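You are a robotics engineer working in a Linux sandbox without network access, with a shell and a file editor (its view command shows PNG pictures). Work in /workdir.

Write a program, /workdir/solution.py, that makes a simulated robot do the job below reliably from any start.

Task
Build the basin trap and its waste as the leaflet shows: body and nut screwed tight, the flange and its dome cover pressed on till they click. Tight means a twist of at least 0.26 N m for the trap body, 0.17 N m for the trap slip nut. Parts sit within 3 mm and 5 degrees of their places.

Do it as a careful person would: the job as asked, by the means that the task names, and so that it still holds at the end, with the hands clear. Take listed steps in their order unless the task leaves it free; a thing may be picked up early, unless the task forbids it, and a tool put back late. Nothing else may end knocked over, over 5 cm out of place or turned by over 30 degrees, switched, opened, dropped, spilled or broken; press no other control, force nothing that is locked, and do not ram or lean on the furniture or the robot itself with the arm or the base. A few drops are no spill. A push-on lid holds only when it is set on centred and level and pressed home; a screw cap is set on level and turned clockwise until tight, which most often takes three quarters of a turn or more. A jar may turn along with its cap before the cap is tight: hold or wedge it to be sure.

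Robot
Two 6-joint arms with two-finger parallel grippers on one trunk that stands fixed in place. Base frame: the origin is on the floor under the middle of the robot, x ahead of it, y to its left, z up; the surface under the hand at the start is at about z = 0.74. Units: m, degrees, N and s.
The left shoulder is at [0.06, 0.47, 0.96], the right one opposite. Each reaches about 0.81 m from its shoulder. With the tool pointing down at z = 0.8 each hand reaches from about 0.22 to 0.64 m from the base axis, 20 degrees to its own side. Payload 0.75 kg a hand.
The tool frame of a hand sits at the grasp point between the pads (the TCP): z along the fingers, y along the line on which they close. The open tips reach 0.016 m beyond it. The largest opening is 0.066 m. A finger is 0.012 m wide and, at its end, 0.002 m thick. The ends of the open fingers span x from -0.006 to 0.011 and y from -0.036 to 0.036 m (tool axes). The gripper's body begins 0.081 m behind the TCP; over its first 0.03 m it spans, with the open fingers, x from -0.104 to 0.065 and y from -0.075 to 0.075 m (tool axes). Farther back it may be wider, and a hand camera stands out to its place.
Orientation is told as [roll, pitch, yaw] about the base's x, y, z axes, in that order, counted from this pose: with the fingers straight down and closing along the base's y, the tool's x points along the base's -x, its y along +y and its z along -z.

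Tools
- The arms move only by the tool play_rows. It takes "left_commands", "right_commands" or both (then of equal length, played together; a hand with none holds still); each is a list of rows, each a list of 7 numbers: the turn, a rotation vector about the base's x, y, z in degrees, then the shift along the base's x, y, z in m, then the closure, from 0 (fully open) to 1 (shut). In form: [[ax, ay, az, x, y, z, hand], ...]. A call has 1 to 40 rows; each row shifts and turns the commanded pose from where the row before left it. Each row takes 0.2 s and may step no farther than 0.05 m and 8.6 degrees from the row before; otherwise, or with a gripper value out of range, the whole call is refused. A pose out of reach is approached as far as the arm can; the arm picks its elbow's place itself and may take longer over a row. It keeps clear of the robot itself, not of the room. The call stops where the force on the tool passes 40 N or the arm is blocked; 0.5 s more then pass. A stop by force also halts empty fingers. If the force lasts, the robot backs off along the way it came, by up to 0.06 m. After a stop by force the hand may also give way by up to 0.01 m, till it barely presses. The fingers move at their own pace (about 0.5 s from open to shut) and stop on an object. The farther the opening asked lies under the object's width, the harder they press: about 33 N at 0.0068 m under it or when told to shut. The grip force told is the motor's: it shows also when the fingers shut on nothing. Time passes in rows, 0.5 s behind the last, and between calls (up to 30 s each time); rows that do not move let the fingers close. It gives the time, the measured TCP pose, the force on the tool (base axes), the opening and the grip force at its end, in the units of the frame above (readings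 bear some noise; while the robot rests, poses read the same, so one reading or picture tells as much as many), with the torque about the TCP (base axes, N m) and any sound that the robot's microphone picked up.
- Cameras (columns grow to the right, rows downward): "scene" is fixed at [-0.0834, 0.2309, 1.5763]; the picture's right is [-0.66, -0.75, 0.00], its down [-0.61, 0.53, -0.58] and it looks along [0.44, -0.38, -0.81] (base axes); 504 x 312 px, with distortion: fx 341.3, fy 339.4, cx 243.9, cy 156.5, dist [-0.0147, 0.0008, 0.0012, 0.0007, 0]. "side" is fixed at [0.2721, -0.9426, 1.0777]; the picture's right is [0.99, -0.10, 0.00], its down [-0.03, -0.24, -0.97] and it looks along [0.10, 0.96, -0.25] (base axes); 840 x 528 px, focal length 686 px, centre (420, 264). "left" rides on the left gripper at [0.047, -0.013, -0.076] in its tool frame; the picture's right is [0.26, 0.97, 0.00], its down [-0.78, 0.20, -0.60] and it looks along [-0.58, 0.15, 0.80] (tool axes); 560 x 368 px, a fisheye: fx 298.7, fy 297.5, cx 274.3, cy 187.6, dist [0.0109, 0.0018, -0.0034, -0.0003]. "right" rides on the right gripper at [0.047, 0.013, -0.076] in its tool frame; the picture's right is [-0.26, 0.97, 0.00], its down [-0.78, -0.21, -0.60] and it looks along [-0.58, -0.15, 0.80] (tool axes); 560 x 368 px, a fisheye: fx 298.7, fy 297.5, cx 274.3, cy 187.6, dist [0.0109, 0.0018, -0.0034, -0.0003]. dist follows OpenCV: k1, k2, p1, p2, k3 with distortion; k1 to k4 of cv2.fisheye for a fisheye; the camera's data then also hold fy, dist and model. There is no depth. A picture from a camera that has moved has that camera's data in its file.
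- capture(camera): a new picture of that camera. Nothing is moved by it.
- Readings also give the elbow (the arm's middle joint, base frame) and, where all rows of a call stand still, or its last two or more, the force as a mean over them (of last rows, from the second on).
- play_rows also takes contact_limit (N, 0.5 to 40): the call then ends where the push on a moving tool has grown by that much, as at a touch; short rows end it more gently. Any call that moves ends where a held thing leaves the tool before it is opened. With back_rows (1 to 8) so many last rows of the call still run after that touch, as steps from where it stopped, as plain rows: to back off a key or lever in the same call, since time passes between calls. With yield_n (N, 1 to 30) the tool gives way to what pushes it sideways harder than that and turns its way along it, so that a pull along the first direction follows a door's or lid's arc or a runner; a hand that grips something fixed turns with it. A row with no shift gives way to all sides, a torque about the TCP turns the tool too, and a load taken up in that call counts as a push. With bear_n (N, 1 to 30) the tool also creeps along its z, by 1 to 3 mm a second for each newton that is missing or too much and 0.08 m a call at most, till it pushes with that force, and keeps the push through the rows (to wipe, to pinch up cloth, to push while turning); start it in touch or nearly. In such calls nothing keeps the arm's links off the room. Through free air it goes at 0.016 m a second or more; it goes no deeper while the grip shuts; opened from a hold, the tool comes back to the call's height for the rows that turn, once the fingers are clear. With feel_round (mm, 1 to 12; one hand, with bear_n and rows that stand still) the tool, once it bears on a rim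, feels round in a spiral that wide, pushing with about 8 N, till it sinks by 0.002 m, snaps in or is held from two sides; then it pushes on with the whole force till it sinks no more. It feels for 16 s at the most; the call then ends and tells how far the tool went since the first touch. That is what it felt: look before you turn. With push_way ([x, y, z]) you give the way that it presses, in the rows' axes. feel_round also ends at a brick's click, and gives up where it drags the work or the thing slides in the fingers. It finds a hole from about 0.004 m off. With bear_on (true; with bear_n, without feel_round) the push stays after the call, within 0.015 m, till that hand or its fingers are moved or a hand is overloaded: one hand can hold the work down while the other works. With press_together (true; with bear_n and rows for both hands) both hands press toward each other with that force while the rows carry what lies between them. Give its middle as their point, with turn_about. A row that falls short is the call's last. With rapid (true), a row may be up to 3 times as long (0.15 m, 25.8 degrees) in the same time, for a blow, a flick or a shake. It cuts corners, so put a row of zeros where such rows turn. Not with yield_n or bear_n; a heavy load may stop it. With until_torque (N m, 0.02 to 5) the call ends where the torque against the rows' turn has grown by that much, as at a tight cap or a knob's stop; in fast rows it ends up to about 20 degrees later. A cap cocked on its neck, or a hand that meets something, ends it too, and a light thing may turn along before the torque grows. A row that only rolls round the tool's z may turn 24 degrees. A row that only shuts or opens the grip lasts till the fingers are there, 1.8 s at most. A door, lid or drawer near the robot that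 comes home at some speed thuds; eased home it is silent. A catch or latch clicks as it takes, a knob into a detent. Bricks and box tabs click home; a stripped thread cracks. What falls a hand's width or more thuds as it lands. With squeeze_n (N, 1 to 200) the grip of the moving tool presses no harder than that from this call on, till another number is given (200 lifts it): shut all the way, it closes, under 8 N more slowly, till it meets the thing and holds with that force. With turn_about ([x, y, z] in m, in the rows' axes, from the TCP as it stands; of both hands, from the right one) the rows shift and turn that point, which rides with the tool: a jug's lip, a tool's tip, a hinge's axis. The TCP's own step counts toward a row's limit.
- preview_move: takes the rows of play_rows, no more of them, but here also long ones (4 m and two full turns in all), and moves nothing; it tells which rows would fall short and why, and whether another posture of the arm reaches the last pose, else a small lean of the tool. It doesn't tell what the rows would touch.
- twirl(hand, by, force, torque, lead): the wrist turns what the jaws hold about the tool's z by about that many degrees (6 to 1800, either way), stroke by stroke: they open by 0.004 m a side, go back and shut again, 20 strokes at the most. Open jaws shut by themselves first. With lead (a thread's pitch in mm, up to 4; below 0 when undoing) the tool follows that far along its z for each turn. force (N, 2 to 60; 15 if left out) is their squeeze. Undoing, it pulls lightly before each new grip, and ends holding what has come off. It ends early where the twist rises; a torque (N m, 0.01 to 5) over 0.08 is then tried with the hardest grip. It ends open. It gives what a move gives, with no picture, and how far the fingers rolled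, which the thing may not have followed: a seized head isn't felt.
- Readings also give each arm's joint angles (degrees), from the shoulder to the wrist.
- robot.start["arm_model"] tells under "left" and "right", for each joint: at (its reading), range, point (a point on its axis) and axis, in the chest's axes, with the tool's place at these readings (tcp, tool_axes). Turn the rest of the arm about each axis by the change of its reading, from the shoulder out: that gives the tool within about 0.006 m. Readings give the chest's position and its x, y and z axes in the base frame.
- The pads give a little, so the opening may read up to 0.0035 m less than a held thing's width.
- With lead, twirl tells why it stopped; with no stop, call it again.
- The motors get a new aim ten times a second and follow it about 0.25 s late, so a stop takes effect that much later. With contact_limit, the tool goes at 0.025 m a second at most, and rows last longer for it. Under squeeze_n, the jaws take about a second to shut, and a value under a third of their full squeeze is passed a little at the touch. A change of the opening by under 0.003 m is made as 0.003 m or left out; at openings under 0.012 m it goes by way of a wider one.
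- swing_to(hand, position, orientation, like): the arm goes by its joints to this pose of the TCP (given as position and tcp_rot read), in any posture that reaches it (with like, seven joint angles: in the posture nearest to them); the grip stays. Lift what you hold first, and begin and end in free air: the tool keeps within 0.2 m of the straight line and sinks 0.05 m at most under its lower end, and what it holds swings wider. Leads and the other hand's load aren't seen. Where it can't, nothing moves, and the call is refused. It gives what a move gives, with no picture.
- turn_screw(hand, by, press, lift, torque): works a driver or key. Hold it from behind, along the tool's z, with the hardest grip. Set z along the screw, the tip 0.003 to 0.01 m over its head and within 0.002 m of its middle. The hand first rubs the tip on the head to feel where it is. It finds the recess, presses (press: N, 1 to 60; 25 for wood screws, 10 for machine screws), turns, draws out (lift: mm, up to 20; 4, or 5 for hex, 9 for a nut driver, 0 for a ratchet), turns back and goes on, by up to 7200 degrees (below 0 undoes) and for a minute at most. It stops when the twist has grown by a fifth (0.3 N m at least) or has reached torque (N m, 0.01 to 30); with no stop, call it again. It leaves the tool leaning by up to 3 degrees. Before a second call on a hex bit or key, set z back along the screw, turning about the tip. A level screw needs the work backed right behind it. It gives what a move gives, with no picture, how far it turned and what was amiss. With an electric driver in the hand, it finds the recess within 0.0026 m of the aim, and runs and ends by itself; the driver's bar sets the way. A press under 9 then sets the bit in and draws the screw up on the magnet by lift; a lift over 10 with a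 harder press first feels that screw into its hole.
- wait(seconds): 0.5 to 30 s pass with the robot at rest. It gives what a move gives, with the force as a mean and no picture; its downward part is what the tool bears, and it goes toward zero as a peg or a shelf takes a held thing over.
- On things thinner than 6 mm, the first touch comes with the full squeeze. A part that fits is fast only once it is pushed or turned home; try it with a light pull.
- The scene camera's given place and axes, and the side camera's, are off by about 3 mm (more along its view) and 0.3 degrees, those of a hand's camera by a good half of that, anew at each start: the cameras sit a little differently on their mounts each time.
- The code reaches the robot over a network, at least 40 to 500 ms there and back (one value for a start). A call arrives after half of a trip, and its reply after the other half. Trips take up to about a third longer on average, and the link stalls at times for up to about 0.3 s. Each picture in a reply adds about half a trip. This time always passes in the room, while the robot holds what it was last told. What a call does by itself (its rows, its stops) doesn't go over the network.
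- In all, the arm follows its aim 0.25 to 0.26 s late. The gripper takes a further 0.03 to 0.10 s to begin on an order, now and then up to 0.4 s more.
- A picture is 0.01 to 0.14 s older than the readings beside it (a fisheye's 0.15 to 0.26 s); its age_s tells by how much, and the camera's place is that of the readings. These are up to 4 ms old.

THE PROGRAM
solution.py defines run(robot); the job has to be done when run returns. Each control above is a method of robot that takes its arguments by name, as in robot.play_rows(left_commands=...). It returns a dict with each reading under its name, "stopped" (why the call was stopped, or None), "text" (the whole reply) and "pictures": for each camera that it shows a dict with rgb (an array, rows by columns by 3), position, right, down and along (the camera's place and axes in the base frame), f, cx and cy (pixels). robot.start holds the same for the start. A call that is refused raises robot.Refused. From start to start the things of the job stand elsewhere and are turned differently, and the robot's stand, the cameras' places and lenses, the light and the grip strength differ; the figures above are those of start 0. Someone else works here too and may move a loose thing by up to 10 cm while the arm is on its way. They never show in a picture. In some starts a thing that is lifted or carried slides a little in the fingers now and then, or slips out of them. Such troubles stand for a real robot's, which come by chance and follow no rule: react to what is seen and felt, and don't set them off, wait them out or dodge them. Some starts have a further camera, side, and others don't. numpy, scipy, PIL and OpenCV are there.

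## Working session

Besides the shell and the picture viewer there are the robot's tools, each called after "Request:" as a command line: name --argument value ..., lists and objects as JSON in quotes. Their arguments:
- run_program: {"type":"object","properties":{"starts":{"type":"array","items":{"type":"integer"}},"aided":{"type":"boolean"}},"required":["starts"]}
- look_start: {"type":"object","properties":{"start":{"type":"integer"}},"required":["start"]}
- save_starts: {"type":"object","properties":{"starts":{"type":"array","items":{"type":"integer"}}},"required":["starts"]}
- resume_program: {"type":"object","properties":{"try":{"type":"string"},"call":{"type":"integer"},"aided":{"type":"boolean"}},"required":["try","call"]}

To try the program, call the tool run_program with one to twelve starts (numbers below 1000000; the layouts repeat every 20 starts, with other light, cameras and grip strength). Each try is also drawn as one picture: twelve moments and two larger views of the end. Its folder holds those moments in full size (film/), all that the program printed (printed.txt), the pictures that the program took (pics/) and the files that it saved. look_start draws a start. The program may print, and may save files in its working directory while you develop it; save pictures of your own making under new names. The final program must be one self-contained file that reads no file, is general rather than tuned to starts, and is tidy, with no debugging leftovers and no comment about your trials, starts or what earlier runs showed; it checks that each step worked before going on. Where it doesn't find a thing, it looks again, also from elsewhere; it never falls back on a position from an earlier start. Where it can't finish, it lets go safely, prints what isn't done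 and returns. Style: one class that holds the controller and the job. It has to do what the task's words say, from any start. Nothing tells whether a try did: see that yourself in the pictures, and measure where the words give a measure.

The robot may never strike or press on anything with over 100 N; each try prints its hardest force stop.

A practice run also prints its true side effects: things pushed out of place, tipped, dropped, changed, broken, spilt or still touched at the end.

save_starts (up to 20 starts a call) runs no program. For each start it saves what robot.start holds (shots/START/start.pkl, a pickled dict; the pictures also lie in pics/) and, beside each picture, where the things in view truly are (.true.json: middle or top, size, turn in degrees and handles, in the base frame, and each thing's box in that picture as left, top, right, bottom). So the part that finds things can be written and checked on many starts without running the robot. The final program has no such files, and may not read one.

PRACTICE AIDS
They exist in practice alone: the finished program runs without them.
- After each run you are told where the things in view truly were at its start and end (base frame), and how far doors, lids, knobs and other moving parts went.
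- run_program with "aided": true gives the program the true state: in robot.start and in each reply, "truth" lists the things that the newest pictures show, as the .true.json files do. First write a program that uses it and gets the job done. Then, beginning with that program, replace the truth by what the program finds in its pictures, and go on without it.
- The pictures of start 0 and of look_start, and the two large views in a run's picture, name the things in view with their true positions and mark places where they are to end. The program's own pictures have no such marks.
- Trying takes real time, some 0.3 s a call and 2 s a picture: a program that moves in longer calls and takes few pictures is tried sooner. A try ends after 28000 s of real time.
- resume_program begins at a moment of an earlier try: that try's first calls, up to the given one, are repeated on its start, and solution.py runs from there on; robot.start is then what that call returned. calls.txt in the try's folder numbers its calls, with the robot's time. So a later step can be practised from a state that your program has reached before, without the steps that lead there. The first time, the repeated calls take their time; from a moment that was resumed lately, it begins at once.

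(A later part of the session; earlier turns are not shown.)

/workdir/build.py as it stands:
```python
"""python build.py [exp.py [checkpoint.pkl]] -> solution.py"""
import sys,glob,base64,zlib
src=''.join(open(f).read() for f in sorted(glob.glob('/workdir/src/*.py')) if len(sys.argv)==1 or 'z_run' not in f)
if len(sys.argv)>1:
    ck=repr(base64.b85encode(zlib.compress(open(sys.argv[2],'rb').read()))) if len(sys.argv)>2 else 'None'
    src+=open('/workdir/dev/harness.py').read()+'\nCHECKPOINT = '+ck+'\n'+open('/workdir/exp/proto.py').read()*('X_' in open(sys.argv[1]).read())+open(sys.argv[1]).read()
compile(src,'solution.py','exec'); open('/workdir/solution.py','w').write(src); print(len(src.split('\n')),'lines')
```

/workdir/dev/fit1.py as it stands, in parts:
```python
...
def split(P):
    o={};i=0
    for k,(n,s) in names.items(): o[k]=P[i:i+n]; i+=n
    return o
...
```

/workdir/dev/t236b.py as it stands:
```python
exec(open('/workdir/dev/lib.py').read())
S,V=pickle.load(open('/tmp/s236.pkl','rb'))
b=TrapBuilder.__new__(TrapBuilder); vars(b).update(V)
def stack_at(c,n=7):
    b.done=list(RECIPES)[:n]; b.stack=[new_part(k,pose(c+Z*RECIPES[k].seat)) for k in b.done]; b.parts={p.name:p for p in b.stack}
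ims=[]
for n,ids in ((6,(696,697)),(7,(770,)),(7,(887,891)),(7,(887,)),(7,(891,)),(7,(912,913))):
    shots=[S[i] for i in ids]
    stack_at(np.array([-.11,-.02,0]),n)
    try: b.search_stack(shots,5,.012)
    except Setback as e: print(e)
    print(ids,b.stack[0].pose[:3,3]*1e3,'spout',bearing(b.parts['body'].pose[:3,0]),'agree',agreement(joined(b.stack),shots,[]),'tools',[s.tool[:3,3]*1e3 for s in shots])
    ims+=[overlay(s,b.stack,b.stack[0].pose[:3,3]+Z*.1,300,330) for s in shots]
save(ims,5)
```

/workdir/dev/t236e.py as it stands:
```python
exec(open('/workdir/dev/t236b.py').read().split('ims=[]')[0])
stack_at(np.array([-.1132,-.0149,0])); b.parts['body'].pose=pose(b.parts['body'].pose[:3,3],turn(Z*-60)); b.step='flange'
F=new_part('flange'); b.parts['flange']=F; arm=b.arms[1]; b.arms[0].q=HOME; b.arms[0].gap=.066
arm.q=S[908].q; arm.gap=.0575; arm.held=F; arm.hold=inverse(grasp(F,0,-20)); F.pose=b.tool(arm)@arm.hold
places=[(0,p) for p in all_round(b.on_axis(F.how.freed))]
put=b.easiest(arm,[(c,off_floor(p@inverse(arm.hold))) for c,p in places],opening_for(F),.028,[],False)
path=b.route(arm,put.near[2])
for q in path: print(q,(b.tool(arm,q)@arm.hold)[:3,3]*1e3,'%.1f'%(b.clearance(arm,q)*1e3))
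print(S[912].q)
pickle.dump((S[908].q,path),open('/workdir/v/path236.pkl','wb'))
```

Request:
resume_program --try "059_start236" --call 848

```text
start 236: the program ran to its end; ended at 1561 s after 20 calls; force stops 0; side effects: none; picture: runs/063_start236/film.png
truly, at the start (base frame, m): trap bowl middle [0.415, 0.041, 0.773], turned -122.0 degrees; large trap seal middle [0.399, 0.183, 0.757], turned -90.0 degrees; trap inlet pipe middle [0.554, 0.14, 0.8], turned -84.0 degrees; trap cone washer middle [0.464, 0.283, 0.758], turned -90.0 degrees; trap slip ring middle [0.384, 0.284, 0.756], turned -90.0 degrees; hair catcher basket middle [0.604, 0.013, 0.767], turned 180.0 degrees; trap body middle [0.567, -0.09, 0.789], turned -90.0 degrees; trap slip nut middle [0.384, -0.044, 0.76], turned 74.0 degrees; basin waste flange middle [0.596, -0.201, 0.771], turned -11.0 degrees; waste dome cover middle [0.492, -0.299, 0.747], turned -169.0 degrees; teal work board middle [0.473, 0.058, 0.753], turned -90.0 degrees
truly, at the end (base frame, m): trap bowl middle [0.359, 0.044, 0.773], turned -145.0 degrees; large trap seal middle [0.359, 0.044, 0.786], turned -177.0 degrees; trap inlet pipe middle [0.359, 0.044, 0.866], turned -129.0 degrees; hair catcher basket middle [0.604, 0.013, 0.767], turned 180.0 degrees; trap body middle [0.366, 0.032, 0.829], turned -60.0 degrees; trap slip nut middle [0.359, 0.044, 0.872], turned -71.0 degrees; basin waste flange middle [0.595, -0.199, 0.771], turned -25.0 degrees; waste dome cover middle [0.492, -0.299, 0.747], turned -169.0 degrees; basin trap leaflet middle [0.762, 0.012, 0.873], turned -90.0 degrees; teal work board middle [0.473, 0.058, 0.753], turned -90.0 degrees
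62, in steer
    self.play(arm, [*np.repeat(aims, [1, *(1 + 2 * corners), 3], axis=0), rests[-1]])
    ~~~~~~~~~^^^^^^^^^^^^^^^^^^^^^^^^^^^^^^^^^^^^^^^^^^^^^^^^^^^^^^^^^^^^^^^^^^^^^^^^
  File "solution.py", line 1043, in play
    raise Setback("the arm was stopped: " + str(self.reply["stopped"] or "out of reach"))
<run_path>.Setback: the arm was stopped: stopped in row 10 (right hand): the held thing left the tool; the commanded pose is now the measured one

                                                                                                                                                                                                                                                                                                                                                                                                                                                                                                                                                                                                                                                                                                                                                                                                                                                                                                                                                                                                                                                                                                                                                                                                                                                                                                                                                                                                                                                                                                                                                                                                                                                                                                                                                                                                                                                                                                                                                                            
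ed in row 10 (right hand): the held thing left the tool; the commanded pose is now the measured one

cpu 0.2 MB 136 calls 21 pictures 2
```

```bash
cd /workdir && sed -i 's/path=b.route(arm,put.near\[2\])/path=b.route(arm,put.near[2],0,.028)/; s/^S,V=/S,V=/' dev/t236e.py && OMP_NUM_THREADS=1 python dev/t236e.py
```

```text
[28.65 42.1  68.17 -5.23 48.23  5.78] [ 122.54 -260.97   48.69] 48.5
[28.68 40.   66.14 -5.11 52.35  5.59] [ 122.54 -260.97   78.08] 77.9
[28.7  38.32 63.39 -5.   56.78  5.41] [ 122.54 -260.97  107.46] 103.6
[28.73 37.13 59.83 -4.91 61.54  5.22] [ 122.54 -260.97  136.85] 118.3
[28.75 36.51 55.29 -4.83 66.69  5.04] [ 122.54 -260.97  166.24] 133.0
[28.78 36.61 49.49 -4.77 72.39  4.85] [ 122.54 -260.97  195.62] 147.7
[28.8  37.76 41.79 -4.73 78.93  4.64] [ 122.54 -260.97  225.01] 162.4
[32.93 37.88 41.67 -4.6  78.88  4.16] [ 101.57 -223.38  225.  ] 180.7
[37.06 37.99 41.54 -4.47 78.84  3.69] [  77.89 -187.38  225.  ] 201.5
[41.18 38.1  41.42 -4.34 78.8   3.21] [  51.64 -153.16  225.  ] 187.4
[45.31 38.21 41.29 -4.21 78.76  2.73] [  22.94 -120.91  225.  ] 148.3
[49.44 38.33 41.17 -4.08 78.72  2.25] [ -8.06 -90.8  225.01] 109.4
[53.57 38.44 41.04 -3.95 78.68  1.78] [-41.2  -63.   225.01] 74.9
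[57.7  38.55 40.92 -3.82 78.64  1.3 ] [-76.31 -37.65 225.01] 54.7
[61.82 38.66 40.79 -3.69 78.59  0.82] [-113.2  -14.9  225. ] 54.1
[61.81 37.68 46.41 -3.7  73.96  0.89] [-113.2  -14.9  205. ] 34.1
[61.79 37.27 50.95 -3.72 69.83  0.94] [-113.2  -14.9  185. ] 14.3
[61.7  37.96 52.29 -4.12 68.66  1.09]
```

```bash
cd /workdir && head -12 runs/063_start236/printed.txt | cut -c1-200; (OMP_NUM_THREADS=1 timeout 500 python dev/dry.py 0 6 own > v/d1.txt 2>&1 &); OMP_NUM_THREADS=1 timeout 500 python dev/dry.py 12 18 own > v/d2.txt 2>&1; sleep 15; cat v/d1.txt v/d2.txt | cut -c1-250; python build.py exp/job.py
```

```text
start [28.59 44.5  69.55 -5.2  44.4   5.85] gap 0.058
old aim 0.03 [28.58 43.45 68.14 -5.09 48.15  5.54]
old aim -0.03 [28.57 43.44 69.28 -5.28 44.47  5.67]
old aim 0.03 [28.57 43.33 68.13 -5.21 48.13  5.54]
aim [28.59 41.99 68.13 -5.2  44.5   5.85] q [28.59 43.33 67.98 -5.34 45.37  5.85]
A [28.6  42.9  68.28 -5.09 45.28  5.68] lever [1.26 1.07] ['j1 sag 1.95 drag 1.43', 'j2 sag 0.45 drag 0.23', 'j4 sag 0.25 drag 0.51']
low off [-0.    0.38 -0.54 -0.06  0.05 -0.14] mm [ 1.7  0.7 -0.8]
   [20] SOUND ['heard: thud']
Traceback (most recent call last):
  File "solution.py", line 2159, in run
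    try: experiment(robot)
         ~~~~~~~~~~^^^^^^^
0 L0 OK t40 reach [0.53 0.51] bowl: set nut 0 [ -52. -144.] set bowl 0 [-112.   60.] seal: NOVIEW seal body: pipe: washer: ring: nut: flange: basket: dome:
1 L1 OK t40 reach [0.53 0.57] bowl: set bowl 0 [-112.   12.] seal: body: set body 0 [ -16. -216.] pipe: washer: ring: nut: flange: basket: dome:
2 L2 OK t41 reach [0.52 0.53] bowl: set bowl 0 [-76.   0.] seal: NOVIEW seal body: set body 0 [ 20. 120.] pipe: washer: ring: nut: flange: basket: dome:
3 L3 OK t40 reach [0.52 0.57] bowl: set bowl 0 [-112.   24.] seal: body: set body 0 [  44. -216.] pipe: washer: ring: nut: flange: basket: dome:
4 L4 OK t38 reach [0.58 0.52] bowl: set nut 0 [-112.   24.] set bowl 0 [-112. -108.] seal: body: set body 0 [  -4. -204.] pipe: washer: ring: nut: flange: basket: dome:
5 L5 OK t42 reach [0.52 0.52] bowl: set bowl 0 [-112.  -84.] seal: body: set body 0 [-112. -216.] pipe: washer: ring: nut: flange: basket: dome:
12 L13 OK t38 reach [0.56 0.52] bowl: set bowl 0 [-112.  -84.] seal: body: set body 0 [   8. -216.] pipe: washer: ring: nut: flange: basket: dome:
13 L14 OK t36 reach [0.63 0.52] bowl: set nut 0 [ -40. -228.] set bowl 0 [-112.  -24.] seal: body: set body 0 [-112. -156.] pipe: washer: ring: nut: flange: basket: dome:
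14 L15 OK t40 reach [0.57 0.52] bowl: set bowl 0 [-112.   60.] seal: body: set body 0 [-40. -72.] pipe: washer: ring: nut: flange: basket: dome:
15 L16 OK t44 reach [0.59 0.53] bowl: set nut 0 [-112. -228.] set bowl 0 [-112.  -96.] seal: body: set body 0 [  -4. -216.] pipe: washer: ring: nut: flange: basket: set basket 0 [-124.   36.] dome:
16 L17 OK t39 reach [0.52 0.57] bowl: set bowl 0 [-112.   12.] seal: body: set body 0 [-112. -204.] pipe: washer: ring: nut: flange: basket: dome:
17 L18 OK t40 reach [0.51 0.53] bowl: set bowl 0 [-112.  -48.] seal: body: set body 0 [ -16. -204.] pipe: washer: ring: nut: flange: basket: dome:
2406 lines
```

Request:
run_program --starts '[236,256,272,242,243,245,246,247]' --aided true

```text
start 236: the program ran to its end; ended at 1938 s after 1048 calls; force stops 0; side effects: none; picture: runs/064_start236/film.png
truly, at the start (base frame, m): trap bowl middle [0.415, 0.041, 0.773], turned -122.0 degrees; large trap seal middle [0.399, 0.183, 0.757], turned -90.0 degrees; trap inlet pipe middle [0.554, 0.14, 0.8], turned -84.0 degrees; trap cone washer middle [0.464, 0.283, 0.758], turned -90.0 degrees; trap slip ring middle [0.384, 0.284, 0.756], turned -90.0 degrees; hair catcher basket middle [0.604, 0.013, 0.767], turned 180.0 degrees; trap body middle [0.567, -0.09, 0.789], turned -90.0 degrees; trap slip nut middle [0.384, -0.044, 0.76], turned 74.0 degrees; basin waste flange middle [0.596, -0.201, 0.771], turned -11.0 degrees; waste dome cover middle [0.492, -0.299, 0.747], turned -169.0 degrees; teal work board middle [0.473, 0.058, 0.753], turned -90.0 degrees
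truly, at the end (base frame, m): trap bowl middle [0.344, -0.044, 0.773], turned -150.0 degrees; large trap seal middle [0.344, -0.044, 0.786], turned 120.0 degrees; trap inlet pipe middle [0.344, -0.043, 0.866], turned -129.0 degrees; trap cone washer middle [0.344, -0.043, 0.873], turned -15.0 degrees; trap slip ring middle [0.344, -0.044, 0.878], turned 79.0 degrees; hair catcher basket middle [0.345, -0.043, 0.944], turned 44.0 degrees; trap body middle [0.354, -0.035, 0.829], turned 41.0 degrees; trap slip nut middle [0.344, -0.044, 0.872], turned 70.0 degrees; basin waste flange middle [0.344, -0.043, 0.926], turned 14.0 degrees; waste dome cover middle [0.345, -0.043, 0.962], turned -124.0 degrees
7, -2.0, -1.7]
   [1043] SOUND ['heard: snap']
[1043 1927s]   lowered: left [-0.5, 0.4, 4.7] in 5 push 12.0 F [2.4, 2.8, 12.2]
[1047 1937s] ARRIVE right None 24 [-1.5, -0.2, 3.1] [-0.0, -0.4, -0.2, 0.1, 0.2, 0.0] rows 125 slack [0.1, -0.6, -0.3, -0.0, -0.2, 0.1] [1.16, 0.32] q [10.0, -15.0, 90.0, 0.0, 90.0, 0.0]
[1048 1938s] finished ['bowl', 'seal', 'body', 'pipe', 'washer', 'ring', 'nut', 'flange', 'basket', 'dome']
                                                                                                                                                                                                                                                                                                                                                                                                                                                                                                                                                                                                                                                                                                                                                                                                                                                                                                                                                                                                                                                                                                                                                                                                                                                                                                              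                                                                                                                                                                                                                                                                                                                                                                                                                                                                                                                                                                                                                                                                                                                                                                  
[1048 1938s] finished 10 setbacks 0
cpu 104.8 MB 444 calls 1049 pictures 171

start 256: the program ran to its end; ended at 2110 s after 1153 calls; force stops 0; side effects: none; picture: runs/064_start256/film.png
truly, at the start (base frame, m): trap bowl middle [0.415, 0.041, 0.773], turned -122.0 degrees; large trap seal middle [0.399, 0.183, 0.757], turned -90.0 degrees; trap inlet pipe middle [0.554, 0.14, 0.8], turned -84.0 degrees; trap cone washer middle [0.464, 0.283, 0.758], turned -90.0 degrees; trap slip ring middle [0.384, 0.284, 0.756], turned -90.0 degrees; hair catcher basket middle [0.604, 0.013, 0.767], turned 180.0 degrees; trap body middle [0.567, -0.09, 0.789], turned -90.0 degrees; trap slip nut middle [0.384, -0.044, 0.76], turned 74.0 degrees; basin waste flange middle [0.596, -0.201, 0.771], turned -11.0 degrees; waste dome cover middle [0.492, -0.299, 0.747], turned -169.0 degrees; teal work board middle [0.473, 0.058, 0.753], turned -90.0 degrees
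truly, at the end (base frame, m): trap bowl middle [0.349, -0.045, 0.773], turned -144.0 degrees; large trap seal middle [0.349, -0.046, 0.786], turned 125.0 degrees; trap inlet pipe middle [0.349, -0.045, 0.866], turned -128.0 degrees; trap cone washer middle [0.349, -0.045, 0.873], turned 79.0 degrees; trap slip ring middle [0.349, -0.045, 0.878], turned 77.0 degrees; hair catcher basket middle [0.349, -0.045, 0.944], turned 42.0 degrees; trap body middle [0.358, -0.036, 0.829], turned 47.0 degrees; trap slip nut middle [0.349, -0.045, 0.872], turned 66.0 degrees; basin waste flange middle [0.349, -0.045, 0.926], turned 15.0 degrees; waste dome cover middle [0.349, -0.045, 0.962], turned -127.0 degrees
0.8, -1.2]
   [1148] SOUND ['heard: snap']
[1148 2100s]   lowered: left [-0.5, -0.3, 4.5] in 8 push 21.0 F [-1.3, -2.2, 16.1]
[1152 2110s] ARRIVE right None 23 [-0.7, -0.1, 3.5] [-0.0, -0.3, -0.3, 0.1, 0.1, 0.0] rows 185 slack [-0.1, -0.6, -0.2, 0.2, -0.1, -0.2] [1.19, 0.33] q [10.0, -15.0, 90.0, 0.0, 90.0, 0.0]
[1153 2110s] finished ['bowl', 'seal', 'body', 'pipe', 'washer', 'ring', 'nut', 'flange', 'basket', 'dome']
                                                                                                                                                                                                                                                                                                                                                                                                                                                                                                                                                                                                                                                                                                                                                                                                                                                                                                                                                                                                                                                                                                                                                                                                                                                                                                               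                                                                                                                                                                                                                                                                                                                                                                                                                                                                                                                                                                                                                                                                                                                                                                 
[1153 2110s] finished 10 setbacks 0
cpu 107.5 MB 444 calls 1154 pictures 187

start 272: the program ran to its end; ended at 2274 s after 1133 calls; force stops 0; side effects: none; picture: runs/064_start272/film.png
truly, at the start (base frame, m): trap bowl middle [0.33, -0.096, 0.773], turned -105.0 degrees; large trap seal middle [0.319, -0.005, 0.757], turned -90.0 degrees; trap inlet pipe middle [0.445, 0.173, 0.792], turned -24.0 degrees; trap cone washer middle [0.384, 0.085, 0.758], turned -90.0 degrees; trap slip ring middle [0.304, 0.085, 0.756], turned -90.0 degrees; hair catcher basket middle [0.45, 0.062, 0.767], turned 89.0 degrees; trap body middle [0.501, -0.077, 0.774], turned -123.0 degrees; trap slip nut middle [0.29, -0.191, 0.76], turned 142.0 degrees; basin waste flange middle [0.29, -0.454, 0.763], turned -67.0 degrees; waste dome cover middle [0.492, -0.423, 0.752], turned 85.0 degrees; teal work board middle [0.394, -0.14, 0.753], turned -90.0 degrees
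truly, at the end (base frame, m): trap bowl middle [0.277, -0.077, 0.773], turned -163.0 degrees; large trap seal middle [0.276, -0.077, 0.786], turned -58.0 degrees; trap inlet pipe middle [0.277, -0.077, 0.866], turned -92.0 degrees; trap cone washer middle [0.277, -0.077, 0.873], turned -116.0 degrees; trap slip ring middle [0.277, -0.077, 0.878], turned 3.0 degrees; hair catcher basket middle [0.277, -0.077, 0.944], turned 75.0 degrees; trap body middle [0.277, -0.064, 0.829], turned 91.0 degrees; trap slip nut middle [0.277, -0.077, 0.872], turned 147.0 degrees; basin waste flange middle [0.277, -0.077, 0.926], turned -14.0 degrees; waste dome cover middle [0.277, -0.077, 0.962], turned -130.0 degrees
[-1.6, -3.0, -0.8]
   [1128] SOUND ['heard: snap']
[1128 2264s]   lowered: left [0.1, 0.0, 5.1] in 4 push 9.0 F [1.2, 3.3, 12.6]
[1132 2273s] ARRIVE right None 16 [2.4, 0.7, 2.8] [0.1, 0.4, -0.9, -0.1, 0.2, 0.0] rows 139 slack [-0.1, -1.9, 0.0, 0.1, -0.0, -0.1] [1.06, 0.43] q [10.0, -15.0, 89.0, -0.0, 90.0, 0.0]
[1133 2274s] finished ['bowl', 'seal', 'body', 'pipe', 'washer', 'ring', 'nut', 'flange', 'basket', 'dome']
                                                                                                                                                                                                                                                                                                                                                                                                                                                                                                                                                                                                                                                                                                                                                                                                                                                                                                                                                                                                                                                                                                                                                                                                                                                                                                             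                                                                                                                                                                                                                                                                                                                                                                                                                                                                                                                                                                                                                                                                                                                                                                   
[1133 2274s] finished 10 setbacks 1
cpu 116.8 MB 443 calls 1134 pictures 184

start 242: the program ran to its end; ended at 1882 s after 1026 calls; force stops 0; side effects: none; picture: runs/064_start242/film.png
truly, at the start (base frame, m): trap bowl middle [0.387, -0.065, 0.773], turned 29.0 degrees; large trap seal middle [0.294, 0.142, 0.757], turned -88.0 degrees; trap inlet pipe middle [0.499, 0.223, 0.8], turned 30.0 degrees; trap cone washer middle [0.356, 0.234, 0.758], turned -88.0 degrees; trap slip ring middle [0.276, 0.231, 0.756], turned -88.0 degrees; hair catcher basket middle [0.494, 0.125, 0.767], turned 174.0 degrees; trap body middle [0.502, -0.055, 0.774], turned 43.0 degrees; trap slip nut middle [0.382, -0.15, 0.76], turned -57.0 degrees; basin waste flange middle [0.352, -0.343, 0.763], turned 147.0 degrees; waste dome cover middle [0.402, -0.235, 0.755], turned -107.0 degrees; teal work board middle [0.374, 0.009, 0.753], turned -88.0 degrees
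truly, at the end (base frame, m): trap bowl middle [0.301, 0.011, 0.773], turned 8.0 degrees; large trap seal middle [0.301, 0.011, 0.786], turned 18.0 degrees; trap inlet pipe middle [0.301, 0.011, 0.866], turned -16.0 degrees; trap cone washer middle [0.301, 0.011, 0.873], turned -135.0 degrees; trap slip ring middle [0.301, 0.011, 0.878], turned 134.0 degrees; hair catcher basket middle [0.301, 0.011, 0.944], turned -155.0 degrees; trap body middle [0.297, -0.002, 0.829], turned -108.0 degrees; trap slip nut middle [0.301, 0.011, 0.872], turned -52.0 degrees; basin waste flange middle [0.301, 0.011, 0.926], turned 127.0 degrees; waste dome cover middle [0.301, 0.011, 0.962], turned -48.0 degrees
truly, parts that move: heated towel rail switch slides from 0 (shut) to 13 (open) mm: 0 at the start, 0 to 0 on the way, 0 at the end
[0.9, 2.8, 2.9]
   [1021] SOUND ['heard: snap']
[1021 1871s]   lowered: left [0.2, -1.0, 5.6] in 5 push 12.0 F [1.4, 3.3, 14.0]
[1025 1881s] ARRIVE right None 23 [-0.3, 0.0, 2.0] [0.0, -0.0, -0.3, -0.0, 0.2, -0.2] rows 107 slack [0.0, -1.3, -0.1, 0.0, -0.3, 0.1] [1.14, 0.3] q [10.0, -15.0, 90.0, -0.0, 90.0, -0.0]
[1026 1882s] finished ['bowl', 'seal', 'body', 'pipe', 'washer', 'ring', 'nut', 'flange', 'basket', 'dome']
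                                                                                                                                                                                                                                                                                                                                                                                                                                                                                                                                                                                                                                                                                                                                                                                                                                                                                                                                                                                                                                                                                                                                                                                                                                                                                                                                                                                                                                                                                                                                                                                                                                                                                                                                                                                                                                                                                                                                                                                                                                                                                
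[1026 1882s] finished 10 setbacks 0
cpu 95.0 MB 444 calls 1027 pictures 164

start 243: the program ran to its end; ended at 2205 s after 1054 calls; force stops 0; side effects: none; picture: runs/064_start243/film.png
truly, at the start (base frame, m): trap bowl middle [0.341, 0.045, 0.773], turned -42.0 degrees; large trap seal middle [0.369, 0.145, 0.757], turned -90.0 degrees; trap inlet pipe middle [0.591, 0.234, 0.8], turned -78.0 degrees; trap cone washer middle [0.434, 0.235, 0.758], turned -90.0 degrees; trap slip ring middle [0.354, 0.235, 0.756], turned -90.0 degrees; hair catcher basket middle [0.541, 0.073, 0.767], turned -92.0 degrees; trap body middle [0.498, -0.111, 0.776], turned -23.0 degrees; trap slip nut middle [0.316, -0.092, 0.76], turned -13.0 degrees; basin waste flange middle [0.395, -0.176, 0.771], turned 36.0 degrees; waste dome cover middle [0.369, -0.266, 0.753], turned -75.0 degrees; teal work board middle [0.444, 0.01, 0.753], turned -90.0 degrees
truly, at the end (base frame, m): trap bowl middle [0.339, 0.029, 0.773], turned -130.0 degrees; large trap seal middle [0.34, 0.029, 0.786], turned 122.0 degrees; trap inlet pipe middle [0.34, 0.029, 0.866], turned 67.0 degrees; trap cone washer middle [0.339, 0.029, 0.873], turned 39.0 degrees; trap slip ring middle [0.34, 0.029, 0.878], turned 35.0 degrees; hair catcher basket middle [0.339, 0.029, 0.944], turned -118.0 degrees; trap body middle [0.328, 0.036, 0.829], turned 146.0 degrees; trap slip nut middle [0.339, 0.029, 0.872], turned -172.0 degrees; basin waste flange middle [0.34, 0.029, 0.926], turned 16.0 degrees; waste dome cover middle [0.339, 0.029, 0.962], turned 82.0 degrees
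truly, parts that move: heated towel rail switch slides from 0 (shut) to 13 (open) mm: 0 at the start, 0 to 0 on the way, 0 at the end
.4, 3.0, -0.6]
   [1049] SOUND ['heard: snap']
[1049 2193s]   lowered: left [0.4, -0.2, 6.4] in 3 push 6.0 F [-0.2, 1.5, 6.8]
[1053 2204s] ARRIVE left None 21 [-0.9, -0.7, 0.8] [0.2, -0.3, 0.1, -0.1, -0.1, 0.2] rows 189 slack [-0.2, -0.8, -0.3, 0.2, -0.1, -0.1] [1.11, 0.32] q [10.0, -15.0, 90.0, -0.0, 90.0, 0.0]
[1054 2204s] finished ['bowl', 'seal', 'body', 'pipe', 'washer', 'ring', 'nut', 'flange', 'basket', 'dome']
                                                                                                                                                                                                                                                                                                                                                                                                                                                                                                                                                                                                                                                                                                                                                                                                                                                                                                                                                                                                                                                                                                                                                                                                                                                                                                                                                                                                                                                                                                                                                                                                                                                                                                                                                                                                                                                                                                                   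                                                                                                                                                             
[1054 2204s] finished 10 setbacks 0
cpu 100.8 MB 444 calls 1055 pictures 207

start 245: the program ran to its end; ended at 2016 s after 1070 calls; force stops 0; side effects: none; picture: runs/064_start245/film.png
truly, at the start (base frame, m): trap bowl middle [0.337, 0.111, 0.773], turned -30.0 degrees; large trap seal middle [0.32, 0.211, 0.757], turned -91.0 degrees; trap inlet pipe middle [0.542, 0.125, 0.8], turned 81.0 degrees; trap cone washer middle [0.387, 0.311, 0.758], turned -91.0 degrees; trap slip ring middle [0.307, 0.312, 0.756], turned -91.0 degrees; hair catcher basket middle [0.458, 0.16, 0.767], turned 24.0 degrees; trap body middle [0.485, -0.065, 0.789], turned -91.0 degrees; trap slip nut middle [0.388, -0.009, 0.76], turned 89.0 degrees; basin waste flange middle [0.416, -0.221, 0.764], turned 44.0 degrees; waste dome cover middle [0.405, -0.111, 0.755], turned 176.0 degrees; teal work board middle [0.393, 0.085, 0.753], turned -91.0 degrees; basin trap leaflet middle [0.694, 0.023, 0.873], turned -90.0 degrees
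truly, at the end (base frame, m): trap bowl middle [0.279, 0.015, 0.773], turned -37.0 degrees; large trap seal middle [0.279, 0.015, 0.786], turned 171.0 degrees; trap inlet pipe middle [0.279, 0.015, 0.866], turned 34.0 degrees; trap cone washer middle [0.279, 0.015, 0.873], turned -137.0 degrees; trap slip ring middle [0.279, 0.015, 0.878], turned -137.0 degrees; hair catcher basket middle [0.279, 0.015, 0.944], turned -5.0 degrees; trap body middle [0.286, 0.026, 0.829], turned 58.0 degrees; trap slip nut middle [0.279, 0.015, 0.872], turned 103.0 degrees; basin waste flange middle [0.279, 0.015, 0.926], turned 147.0 degrees; waste dome cover middle [0.279, 0.015, 0.962], turned -154.0 degrees
1.1, -1.3, 1.1]
   [1065] SOUND ['heard: snap']
[1065 2005s]   lowered: left [0.5, 0.4, 5.0] in 6 push 15.0 F [-1.8, 3.1, 11.1]
[1069 2015s] ARRIVE left None 23 [1.1, 0.5, -0.4] [-0.2, -0.0, 0.1, 0.1, -0.4, -0.1] rows 227 slack [0.2, -1.1, -0.3, -0.0, 0.1, 0.1] [1.18, 0.49] q [10.0, -15.0, 90.0, 0.0, 90.0, -0.0]
[1070 2016s] finished ['bowl', 'seal', 'body', 'pipe', 'washer', 'ring', 'nut', 'flange', 'basket', 'dome']
                                                                                                                                                                                                                                                                                                                                                                                                                                                                                                                                                                                                                                                                                                                                                                                                                                                                                                                                                                                                                                                                                                                                                                                                                                                                                                                      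                                                                                                                                                                                                                                                                                                                                                                                                                                                                                                                                                                                                                                                                                                                                                          
[1070 2016s] finished 10 setbacks 1
cpu 109.4 MB 445 calls 1071 pictures 176

start 246: the program ran to its end; ended at 2310 s after 1184 calls; force stops 0; side effects: none; picture: runs/064_start246/film.png
truly, at the start (base frame, m): trap bowl middle [0.378, -0.152, 0.773], turned 179.0 degrees; large trap seal middle [0.397, 0.094, 0.757], turned -88.0 degrees; trap inlet pipe middle [0.558, 0.22, 0.8], turned -107.0 degrees; trap cone washer middle [0.459, 0.185, 0.758], turned -88.0 degrees; trap slip ring middle [0.379, 0.183, 0.756], turned -88.0 degrees; hair catcher basket middle [0.619, 0.159, 0.767], turned 38.0 degrees; trap body middle [0.55, -0.1, 0.774], turned 39.0 degrees; trap slip nut middle [0.354, -0.074, 0.76], turned -60.0 degrees; basin waste flange middle [0.507, -0.211, 0.771], turned 133.0 degrees; waste dome cover middle [0.403, -0.284, 0.755], turned -173.0 degrees; teal work board middle [0.476, -0.039, 0.753], turned -88.0 degrees
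truly, at the end (base frame, m): trap bowl middle [0.385, 0.01, 0.773], turned 161.0 degrees; large trap seal middle [0.384, 0.01, 0.786], turned -177.0 degrees; trap inlet pipe middle [0.385, 0.011, 0.866], turned 141.0 degrees; trap cone washer middle [0.385, 0.01, 0.873], turned 166.0 degrees; trap slip ring middle [0.385, 0.01, 0.878], turned 133.0 degrees; hair catcher basket middle [0.386, 0.01, 0.944], turned 9.0 degrees; trap body middle [0.383, -0.003, 0.829], turned -97.0 degrees; trap slip nut middle [0.385, 0.01, 0.872], turned -99.0 degrees; basin waste flange middle [0.385, 0.011, 0.926], turned 158.0 degrees; waste dome cover middle [0.386, 0.01, 0.962], turned -82.0 degrees
2.9, 4.3, -2.5]
   [1179] SOUND ['heard: snap']
[1179 2298s]   lowered: left [1.3, 0.3, 7.4] in 4 push 9.0 F [-1.4, 1.2, 8.7]
[1183 2309s] ARRIVE left None 23 [-0.6, -0.5, 2.1] [0.2, -0.4, 0.1, -0.2, -0.3, 0.1] rows 207 slack [-0.2, -0.7, -0.2, 0.1, -0.1, -0.1] [1.24, 0.26] q [10.0, -15.0, 90.0, -0.0, 90.0, 0.0]
[1184 2310s] finished ['bowl', 'seal', 'body', 'pipe', 'washer', 'ring', 'nut', 'flange', 'basket', 'dome']
                                                                                                                                                                                                                                                                                                                                                                                                                                                                                                                                                                                                                                                                                                                                                                                                                                                                                                                                                                                                                                                                                                                                                                                                                                                                                                                             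                                                                                                                                                                                                                                                                                                                                                                                                                                                                                                                                                                                                                                                                                                                                                   
[1184 2310s] finished 10 setbacks 1
cpu 113.6 MB 443 calls 1185 pictures 198

start 247: the program ran to its end; ended at 2400 s after 1130 calls; force stops 0; side effects: none; picture: runs/064_start247/film.png
truly, at the start (base frame, m): trap bowl middle [0.29, 0.069, 0.773], turned 32.0 degrees; large trap seal middle [0.319, 0.184, 0.757], turned -90.0 degrees; trap inlet pipe middle [0.506, 0.128, 0.8], turned -112.0 degrees; trap cone washer middle [0.384, 0.285, 0.758], turned -90.0 degrees; trap slip ring middle [0.304, 0.285, 0.756], turned -90.0 degrees; hair catcher basket middle [0.54, 0.249, 0.767], turned 57.0 degrees; trap body middle [0.489, -0.088, 0.789], turned -90.0 degrees; trap slip nut middle [0.347, -0.02, 0.76], turned -12.0 degrees; basin waste flange middle [0.286, -0.255, 0.763], turned 76.0 degrees; waste dome cover middle [0.345, -0.127, 0.755], turned 76.0 degrees; teal work board middle [0.394, 0.06, 0.753], turned -90.0 degrees; basin trap leaflet middle [0.688, -0.001, 0.873], turned -85.0 degrees
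truly, at the end (base frame, m): trap bowl middle [0.285, -0.023, 0.773], turned 33.0 degrees; large trap seal middle [0.285, -0.023, 0.786], turned 179.0 degrees; trap inlet pipe middle [0.285, -0.023, 0.866], turned -143.0 degrees; trap cone washer middle [0.285, -0.023, 0.873], turned -111.0 degrees; trap slip ring middle [0.285, -0.023, 0.878], turned -111.0 degrees; hair catcher basket middle [0.285, -0.023, 0.944], turned 26.0 degrees; trap body middle [0.295, -0.014, 0.829], turned 39.0 degrees; trap slip nut middle [0.285, -0.023, 0.872], turned -24.0 degrees; basin waste flange middle [0.285, -0.023, 0.926], turned 97.0 degrees; waste dome cover middle [0.285, -0.023, 0.962], turned 92.0 degrees
truly, parts that move: heated towel rail switch slides from 0 (shut) to 13 (open) mm: 0 at the start, 0 to 0 on the way, 0 at the end
.8, 3.9, 1.8]
   [1125] SOUND ['heard: snap']
[1125 2388s]   lowered: left [-0.2, -0.9, 4.8] in 8 push 18.0 F [-0.1, 0.8, 12.7]
[1129 2398s] ARRIVE right None 22 [0.0, 0.5, 4.5] [0.3, -0.5, -0.3, -0.3, -0.3, 0.3] rows 163 slack [-0.2, -0.5, -0.7, 0.2, 0.3, 0.0] [1.07, 0.35] q [10.0, -15.0, 90.0, -0.0, 90.0, 0.0]
[1130 2399s] finished ['bowl', 'seal', 'body', 'pipe', 'washer', 'ring', 'nut', 'flange', 'basket', 'dome']
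                                                                                                                                                                                                                                                                                                                                                                                                                                                                                                                                                                                                                                                                                                                                                                                                                                                                                                                                                                                                                                                                                                                                                                                                                                                                                                                                                                                                                                                                                                                                                                                                                                                                                                                                                                                                                                                                                                                                                                                                                                                                                
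[1130 2399s] finished 10 setbacks 1
cpu 115.2 MB 443 calls 1131 pictures 183
```

```bash
cd /workdir; cat > dev/arrive2.py <<'E'
import glob,re,sys,numpy as np
R=[]
for f in sorted(glob.glob('/workdir/runs/%s_*/printed.txt'%sys.argv[1])):
    for l in open(f):
        m=re.search(r'ARRIVE (\w+) (\w+) (\d+) (\[.*?\])',l)
        if m: R.append((np.array(eval(m[4])),f.split('/')[-2][9:],l.strip(),m[2]))
E=np.array([r[0] for r in R]); print(len(E),'sd',E.std(0),'mean',E.mean(0),'p1 z',np.percentile(E[:,2],[.1,1,5]))
print('lowest'); [print(r[1],r[2][:210]) for r in sorted(R,key=lambda r:r[0][2])[:8]]
print('widest'); [print(r[1],r[2][:210]) for r in sorted(R,key=lambda r:-np.hypot(*r[0][:2]))[:8]]
L=np.array([r[0] for r in R if r[3]!='None']); print('loaded',len(L),L.std(0),L.min(0),L.max(0))
E
python dev/arrive2.py 064; grep -h "SETBACK\|DETOUR\|ERROR" runs/064_*/printed.txt | cut -c1-200; grep -c "NOT AMPLE" runs/064_*/printed.txt; grep -h "NOT AMPLE" runs/064_*/printed.txt | cut -c1-120 | head -30
```

```text
1244 sd [1.30988594 1.34142051 3.30735062] mean [-0.28199357  0.05450161 -0.38368167] p1 z [-14.4084 -11.057   -6.285 ]
lowest
246 [1031 1968s] ARRIVE left None 18 [-2.6, 0.5, -20.0] [0.1, 2.1, -0.5, -0.1, 0.1, -0.0] rows 22 slack [-0.1, -0.5, -0.2, 0.0, 0.0, -0.1] [1.23, 0.26] q [32.0, 50.0, 58.0, -7.0, 53.0, 9.0]
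272 [213 526s] ARRIVE right None 23 [-1.3, -0.5, -14.7] [0.0, 2.1, -1.3, 0.3, 0.5, -0.2] rows 27 slack [0.2, -0.6, 0.2, -0.3, -0.4, 0.3] [1.11, 0.43] q [61.0, 56.0, 53.0, -37.0, 72.0, 105.0]
272 [216 530s] ARRIVE right None 5 [-3.9, -2.8, -13.5] [0.1, 1.0, 0.7, 0.0, -0.4, 0.3] rows 37 slack [0.1, -1.1, -0.4, -0.3, -0.2, 0.2] [1.11, 0.42] q [59.0, 57.0, 55.0, -37.0, 69.0, 105.0]
272 [503 1083s] ARRIVE right None 34 [2.4, -5.7, -13.0] [-0.7, 0.9, 1.0, 0.3, -1.5, -0.4] rows 42 slack [-0.0, -1.9, -0.2, -0.0, -0.8, -0.3] [1.12, 0.45] q [97.0, 17.0, 125.0, -76.0, 60.0, 132.0]
256 [942 1708s] ARRIVE left None 29 [-0.2, 2.1, -12.9] [-0.1, 1.2, 0.4, 0.1, -0.3, -0.0] rows 124 slack [-0.0, -1.0, -0.8, -0.3, 0.1, 0.0] [1.19, 0.4] q [83.0, 18.0, 111.0, -84.0, 41.0, 115.0]
272 [961 1937s] ARRIVE left None 31 [-2.2, -1.2, -12.9] [0.2, 1.5, -0.1, 0.1, -0.2, 0.3] rows 40 slack [-0.1, -0.7, -0.3, -0.3, 0.1, -0.0] [1.1, 0.43] q [94.0, 28.0, 93.0, -70.0, 61.0, 108.0]
236 [705 1365s] ARRIVE left None 27 [-2.9, 3.9, -12.5] [-0.1, 1.0, 0.4, -0.5, -0.3, -0.2] rows 133 slack [0.0, -1.0, -0.9, 0.3, 0.2, 0.2] [1.23, 0.34] q [39.0, 54.0, 88.0, 97.0, 68.0, -139.0]
246 [1034 1972s] ARRIVE left None 4 [-2.9, 2.2, -11.9] [-0.0, 1.1, -0.1, -0.0, 0.3, -0.1] rows 31 slack [-0.0, -1.0, -0.1, 0.0, -0.1, -0.1] [1.23, 0.26] q [31.0, 54.0, 54.0, -7.0, 52.0, 9.0]
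widest
245 [486 991s] ARRIVE left None 17 [-4.4, -5.5, 0.8] [0.8, -0.3, 0.4, -0.3, -0.3, 0.5] rows 21 slack [0.1, -1.0, -0.6, -0.1, -0.1, 0.2] [1.13, 0.51] q [36.0, 43.0, 52.0, 0.0, 74.0, 8.0]
272 [503 1083s] ARRIVE right None 34 [2.4, -5.7, -13.0] [-0.7, 0.9, 1.0, 0.3, -1.5, -0.4] rows 42 slack [-0.0, -1.9, -0.2, -0.0, -0.8, -0.3] [1.12, 0.45] q [97.0, 17.0, 125.0, -76.0, 60.0, 132.0]
245 [269 615s] ARRIVE right None 21 [-2.4, -5.5, -5.7] [-0.2, 0.1, 0.9, 0.3, 0.2, -0.5] rows 27 slack [-0.2, -0.9, -0.4, -0.1, -0.3, 0.1] [1.05, 0.49] q [57.0, 10.0, 110.0, 10.0, 49.0, -20.0]
272 [673 1441s] ARRIVE right None 29 [-3.7, -4.4, 4.1] [-0.4, -0.8, 0.0, -0.3, 0.4, -0.5] rows 85 slack [0.4, -0.6, -0.2, -0.1, -0.2, 0.6] [1.11, 0.45] q [10.0, -16.0, 90.0, -0.0, 90.0, -1.0]
247 [979 2089s] ARRIVE right None 17 [-4.8, 2.8, -1.2] [0.6, 0.6, -0.8, 0.1, 0.8, 0.4] rows 21 slack [-0.2, -1.5, 0.3, -0.1, -0.5, 0.2] [1.06, 0.36] q [63.0, 30.0, 57.0, 3.0, 93.0, 0.0]
246 [1109 2136s] ARRIVE right None 15 [-2.7, -4.8, -5.8] [-0.3, 0.3, 0.7, 0.3, 0.2, -0.4] rows 22 slack [0.0, -1.7, -0.3, -0.3, -0.1, 0.4] [1.23, 0.4] q [47.0, 1.0, 122.0, 0.0, 43.0, 4.0]
272 [486 1041s] ARRIVE left None 35 [-5.3, 1.2, 0.6] [0.2, -1.0, 0.8, -0.3, 0.1, 0.4] rows 83 slack [0.1, -0.5, -0.8, -0.3, 0.1, 0.3] [1.05, 0.48] q [10.0, -16.0, 91.0, -0.0, 90.0, 0.0]
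243 [382 855s] ARRIVE left None 15 [-0.6, -5.3, 0.6] [0.6, 0.1, -0.2, -0.3, -0.2, 0.2] rows 19 slack [0.2, -1.3, 0.0, -0.0, -0.3, 0.2] [1.06, 0.34] q [25.0, 43.0, 54.0, -3.0, 75.0, -6.0]
loaded 124 [1.0773771  0.98014498 2.29382683] [-2.8 -1.9 -6.5] [2.7 3.7 6.3]
[939 1726s] DETOUR right True [ 10. -15.  90.  -0.  90.   0.] [65. 47. 61. -4. 51.  3.]
[955 1758s] DETOUR right True [65. 54. 53. -4. 51.  3.] [58. 16. 83. -3. 58. -2.]
[660 1249s] DETOUR right True [63. 37. 58.  2. 84.  4.] [ 10. -15.  90.   0.  90.   0.]
[246 555s] SETBACK the arm was stopped: stopped in row 6 (right hand): the held thing left the tool; the commanded pose is now the measured one ['carry_on', 'build_in', 'build_in', 'mount', 'bring', '
[1087 2071s] SETBACK the arm was stopped: stopped in row 5 (right hand): the held thing left the tool; the commanded pose is now the measured one ['work', 'carry_on', 'build_in', 'build_in', 'mount', 
[343 827s] SETBACK the lifted stack is not where it should be ['build_in', 'build_in', 'screw', 'tighten', 'tighten', 'brace', 'brace']
[516 1151s] DETOUR left True [  37.   49.   95.   87.   78. -144.] [ 10. -15.  90.   0.  90.   0.]
[1031 1877s] DETOUR right True [ 10. -15.  90.   0.  90.  -0.] [65. 47. 61. -5. 51.  6.]
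[237 567s] SETBACK the body did not stay where it was put ['carry_on', 'build_in', 'build_in', 'mount', 'fetch', 'restage', 'set_down']
[730 1539s] DETOUR left True [ 89.  19. 113. -90.  44. 121.] [ 10. -15.  90.   0.  90.   0.]
runs/064_start236/printed.txt:7
runs/064_start242/printed.txt:5
runs/064_start243/printed.txt:9
runs/064_start245/printed.txt:6
runs/064_start246/printed.txt:6
runs/064_start247/printed.txt:9
runs/064_start256/printed.txt:4
runs/064_start272/printed.txt:6
[126 311s] NOT AMPLE right None [-92.6, -474.2, 399.5] [-55.0, -134.8, 78.7]
[196 452s] NOT AMPLE left None [-98.9, 358.4, 402.1] [-67.6, -6.8, 73.2]
[198 459s] NOT AMPLE left None [-68.9, -5.0, 67.9] [-97.9, 356.9, 400.2]
[440 832s] NOT AMPLE left None [-97.5, -50.9, 81.7] [-97.9, 356.9, 400.2]
[885 1599s] NOT AMPLE left None [-215.8, -56.2, 232.9] [-97.9, 357.0, 400.6]
[939 1726s] NOT AMPLE right None [-92.1, -474.4, 399.4] [-133.2, 16.3, 99.0]
[955 1758s] NOT AMPLE right basket [-123.7, 32.7, 66.7] [-129.9, -104.1, 256.9]
[354 767s] NOT AMPLE right None [-11.0, -425.9, 401.5] [-56.7, -33.4, 79.8]
[458 859s] NOT AMPLE right None [-44.8, -53.4, 81.7] [-11.0, -426.6, 400.9]
[660 1249s] NOT AMPLE right None [-73.4, -3.1, 188.8] [-10.7, -426.7, 400.6]
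[734 1406s] NOT AMPLE right None [-11.8, -426.8, 401.6] [-49.6, -27.8, 80.1]
[833 1496s] NOT AMPLE right None [-35.9, -42.5, 84.1] [-10.7, -426.7, 400.6]
[145 344s] NOT AMPLE left None [-86.2, 31.7, 98.6] [-69.0, 402.0, 404.4]
[309 727s] NOT AMPLE right None [-66.5, -425.3, 403.6] [-99.0, -12.4, 86.2]
[359 791s] NOT AMPLE right None [-90.5, -35.6, 92.7] [-66.2, -425.0, 402.1]
[640 1296s] NOT AMPLE left None [-123.6, 14.9, 219.7] [-68.8, 401.8, 404.7]
[835 1728s] NOT AMPLE right None [-66.5, -424.6, 402.5] [-87.8, -11.0, 106.8]
[853 1761s] NOT AMPLE right None [-75.6, -31.9, 106.2] [-65.8, -425.2, 402.5]
[918 1902s] NOT AMPLE left None [-196.1, 59.5, 237.6] [-69.0, 401.9, 404.7]
[1004 2100s] NOT AMPLE left None [-69.2, 402.6, 405.6] [-196.9, 60.7, 249.3]
[1035 2150s] NOT AMPLE left None [-195.0, 59.7, 260.5] [-69.0, 402.0, 404.7]
[372 844s] NOT AMPLE right None [-3.7, -502.7, 405.3] [-86.9, -112.7, 82.6]
[466 932s] NOT AMPLE right None [-73.4, -128.3, 88.3] [-4.9, -503.2, 403.6]
[588 1168s] NOT AMPLE left None [-127.3, -88.2, 221.2] [-21.1, 330.5, 401.9]
[754 1505s] NOT AMPLE right None [-5.0, -504.8, 403.9] [-91.3, -102.0, 81.2]
[858 1601s] NOT AMPLE right None [-75.6, -118.9, 84.9] [-4.6, -503.3, 403.4]
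[994 1862s] NOT AMPLE left None [-107.0, -77.9, 249.2] [-21.2, 330.5, 402.4]
[158 384s] NOT AMPLE left None [-110.8, 70.0, 89.9] [-85.2, 455.4, 402.0]
[488 974s] NOT AMPLE left None [-91.3, 51.6, 173.6] [-85.0, 455.1, 402.1]
[561 1125s] NOT AMPLE right None [-110.7, -373.0, 402.3] [-175.5, -11.4, 202.9]
```

```bash
cd /workdir && python build.py && python dev/lint.py; rm -rf src_064; cp -r src src_064
```

```text
2104 lines
unused def run
unused def __init__
undefined set()
unknown self. set()
long []
```

Request:
save_starts --starts '[272]'

```text
shots/272: start.pkl, pics/000_scene.true.json, pics/000_right.true.json, pics/000_left.true.json, pics/000_side.true.json
```

```bash
cd /workdir && ls && wc -l solution.py src/*.py && python dev/lint.py && diff -rq src src_064; ls runs | tail -12
```

```text
build.py
dev
exp
pics
runs
shots
solution.py
src
src_036
src_043
src_047
src_048
src_059
src_064
start0
v
  2103 solution.py
   177 src/a_geometry.py
    73 src/b_pictures.py
    77 src/c_calibration.py
   207 src/d_shapes.py
    99 src/e_fitting.py
   250 src/f_finding.py
    77 src/g_recipes.py
   230 src/m_motion.py
   143 src/n_planning.py
   217 src/o_stock.py
   191 src/p_handling.py
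   356 src/q_job.py
     6 src/z_run.py
  4206 total
unused def run
unused def __init__
undefined set()
unknown self. set()
long []
059_start252
061_start236
062_start236
063_start236
064_start236
064_start242
064_start243
064_start245
064_start246
064_start247
064_start256
064_start272
```

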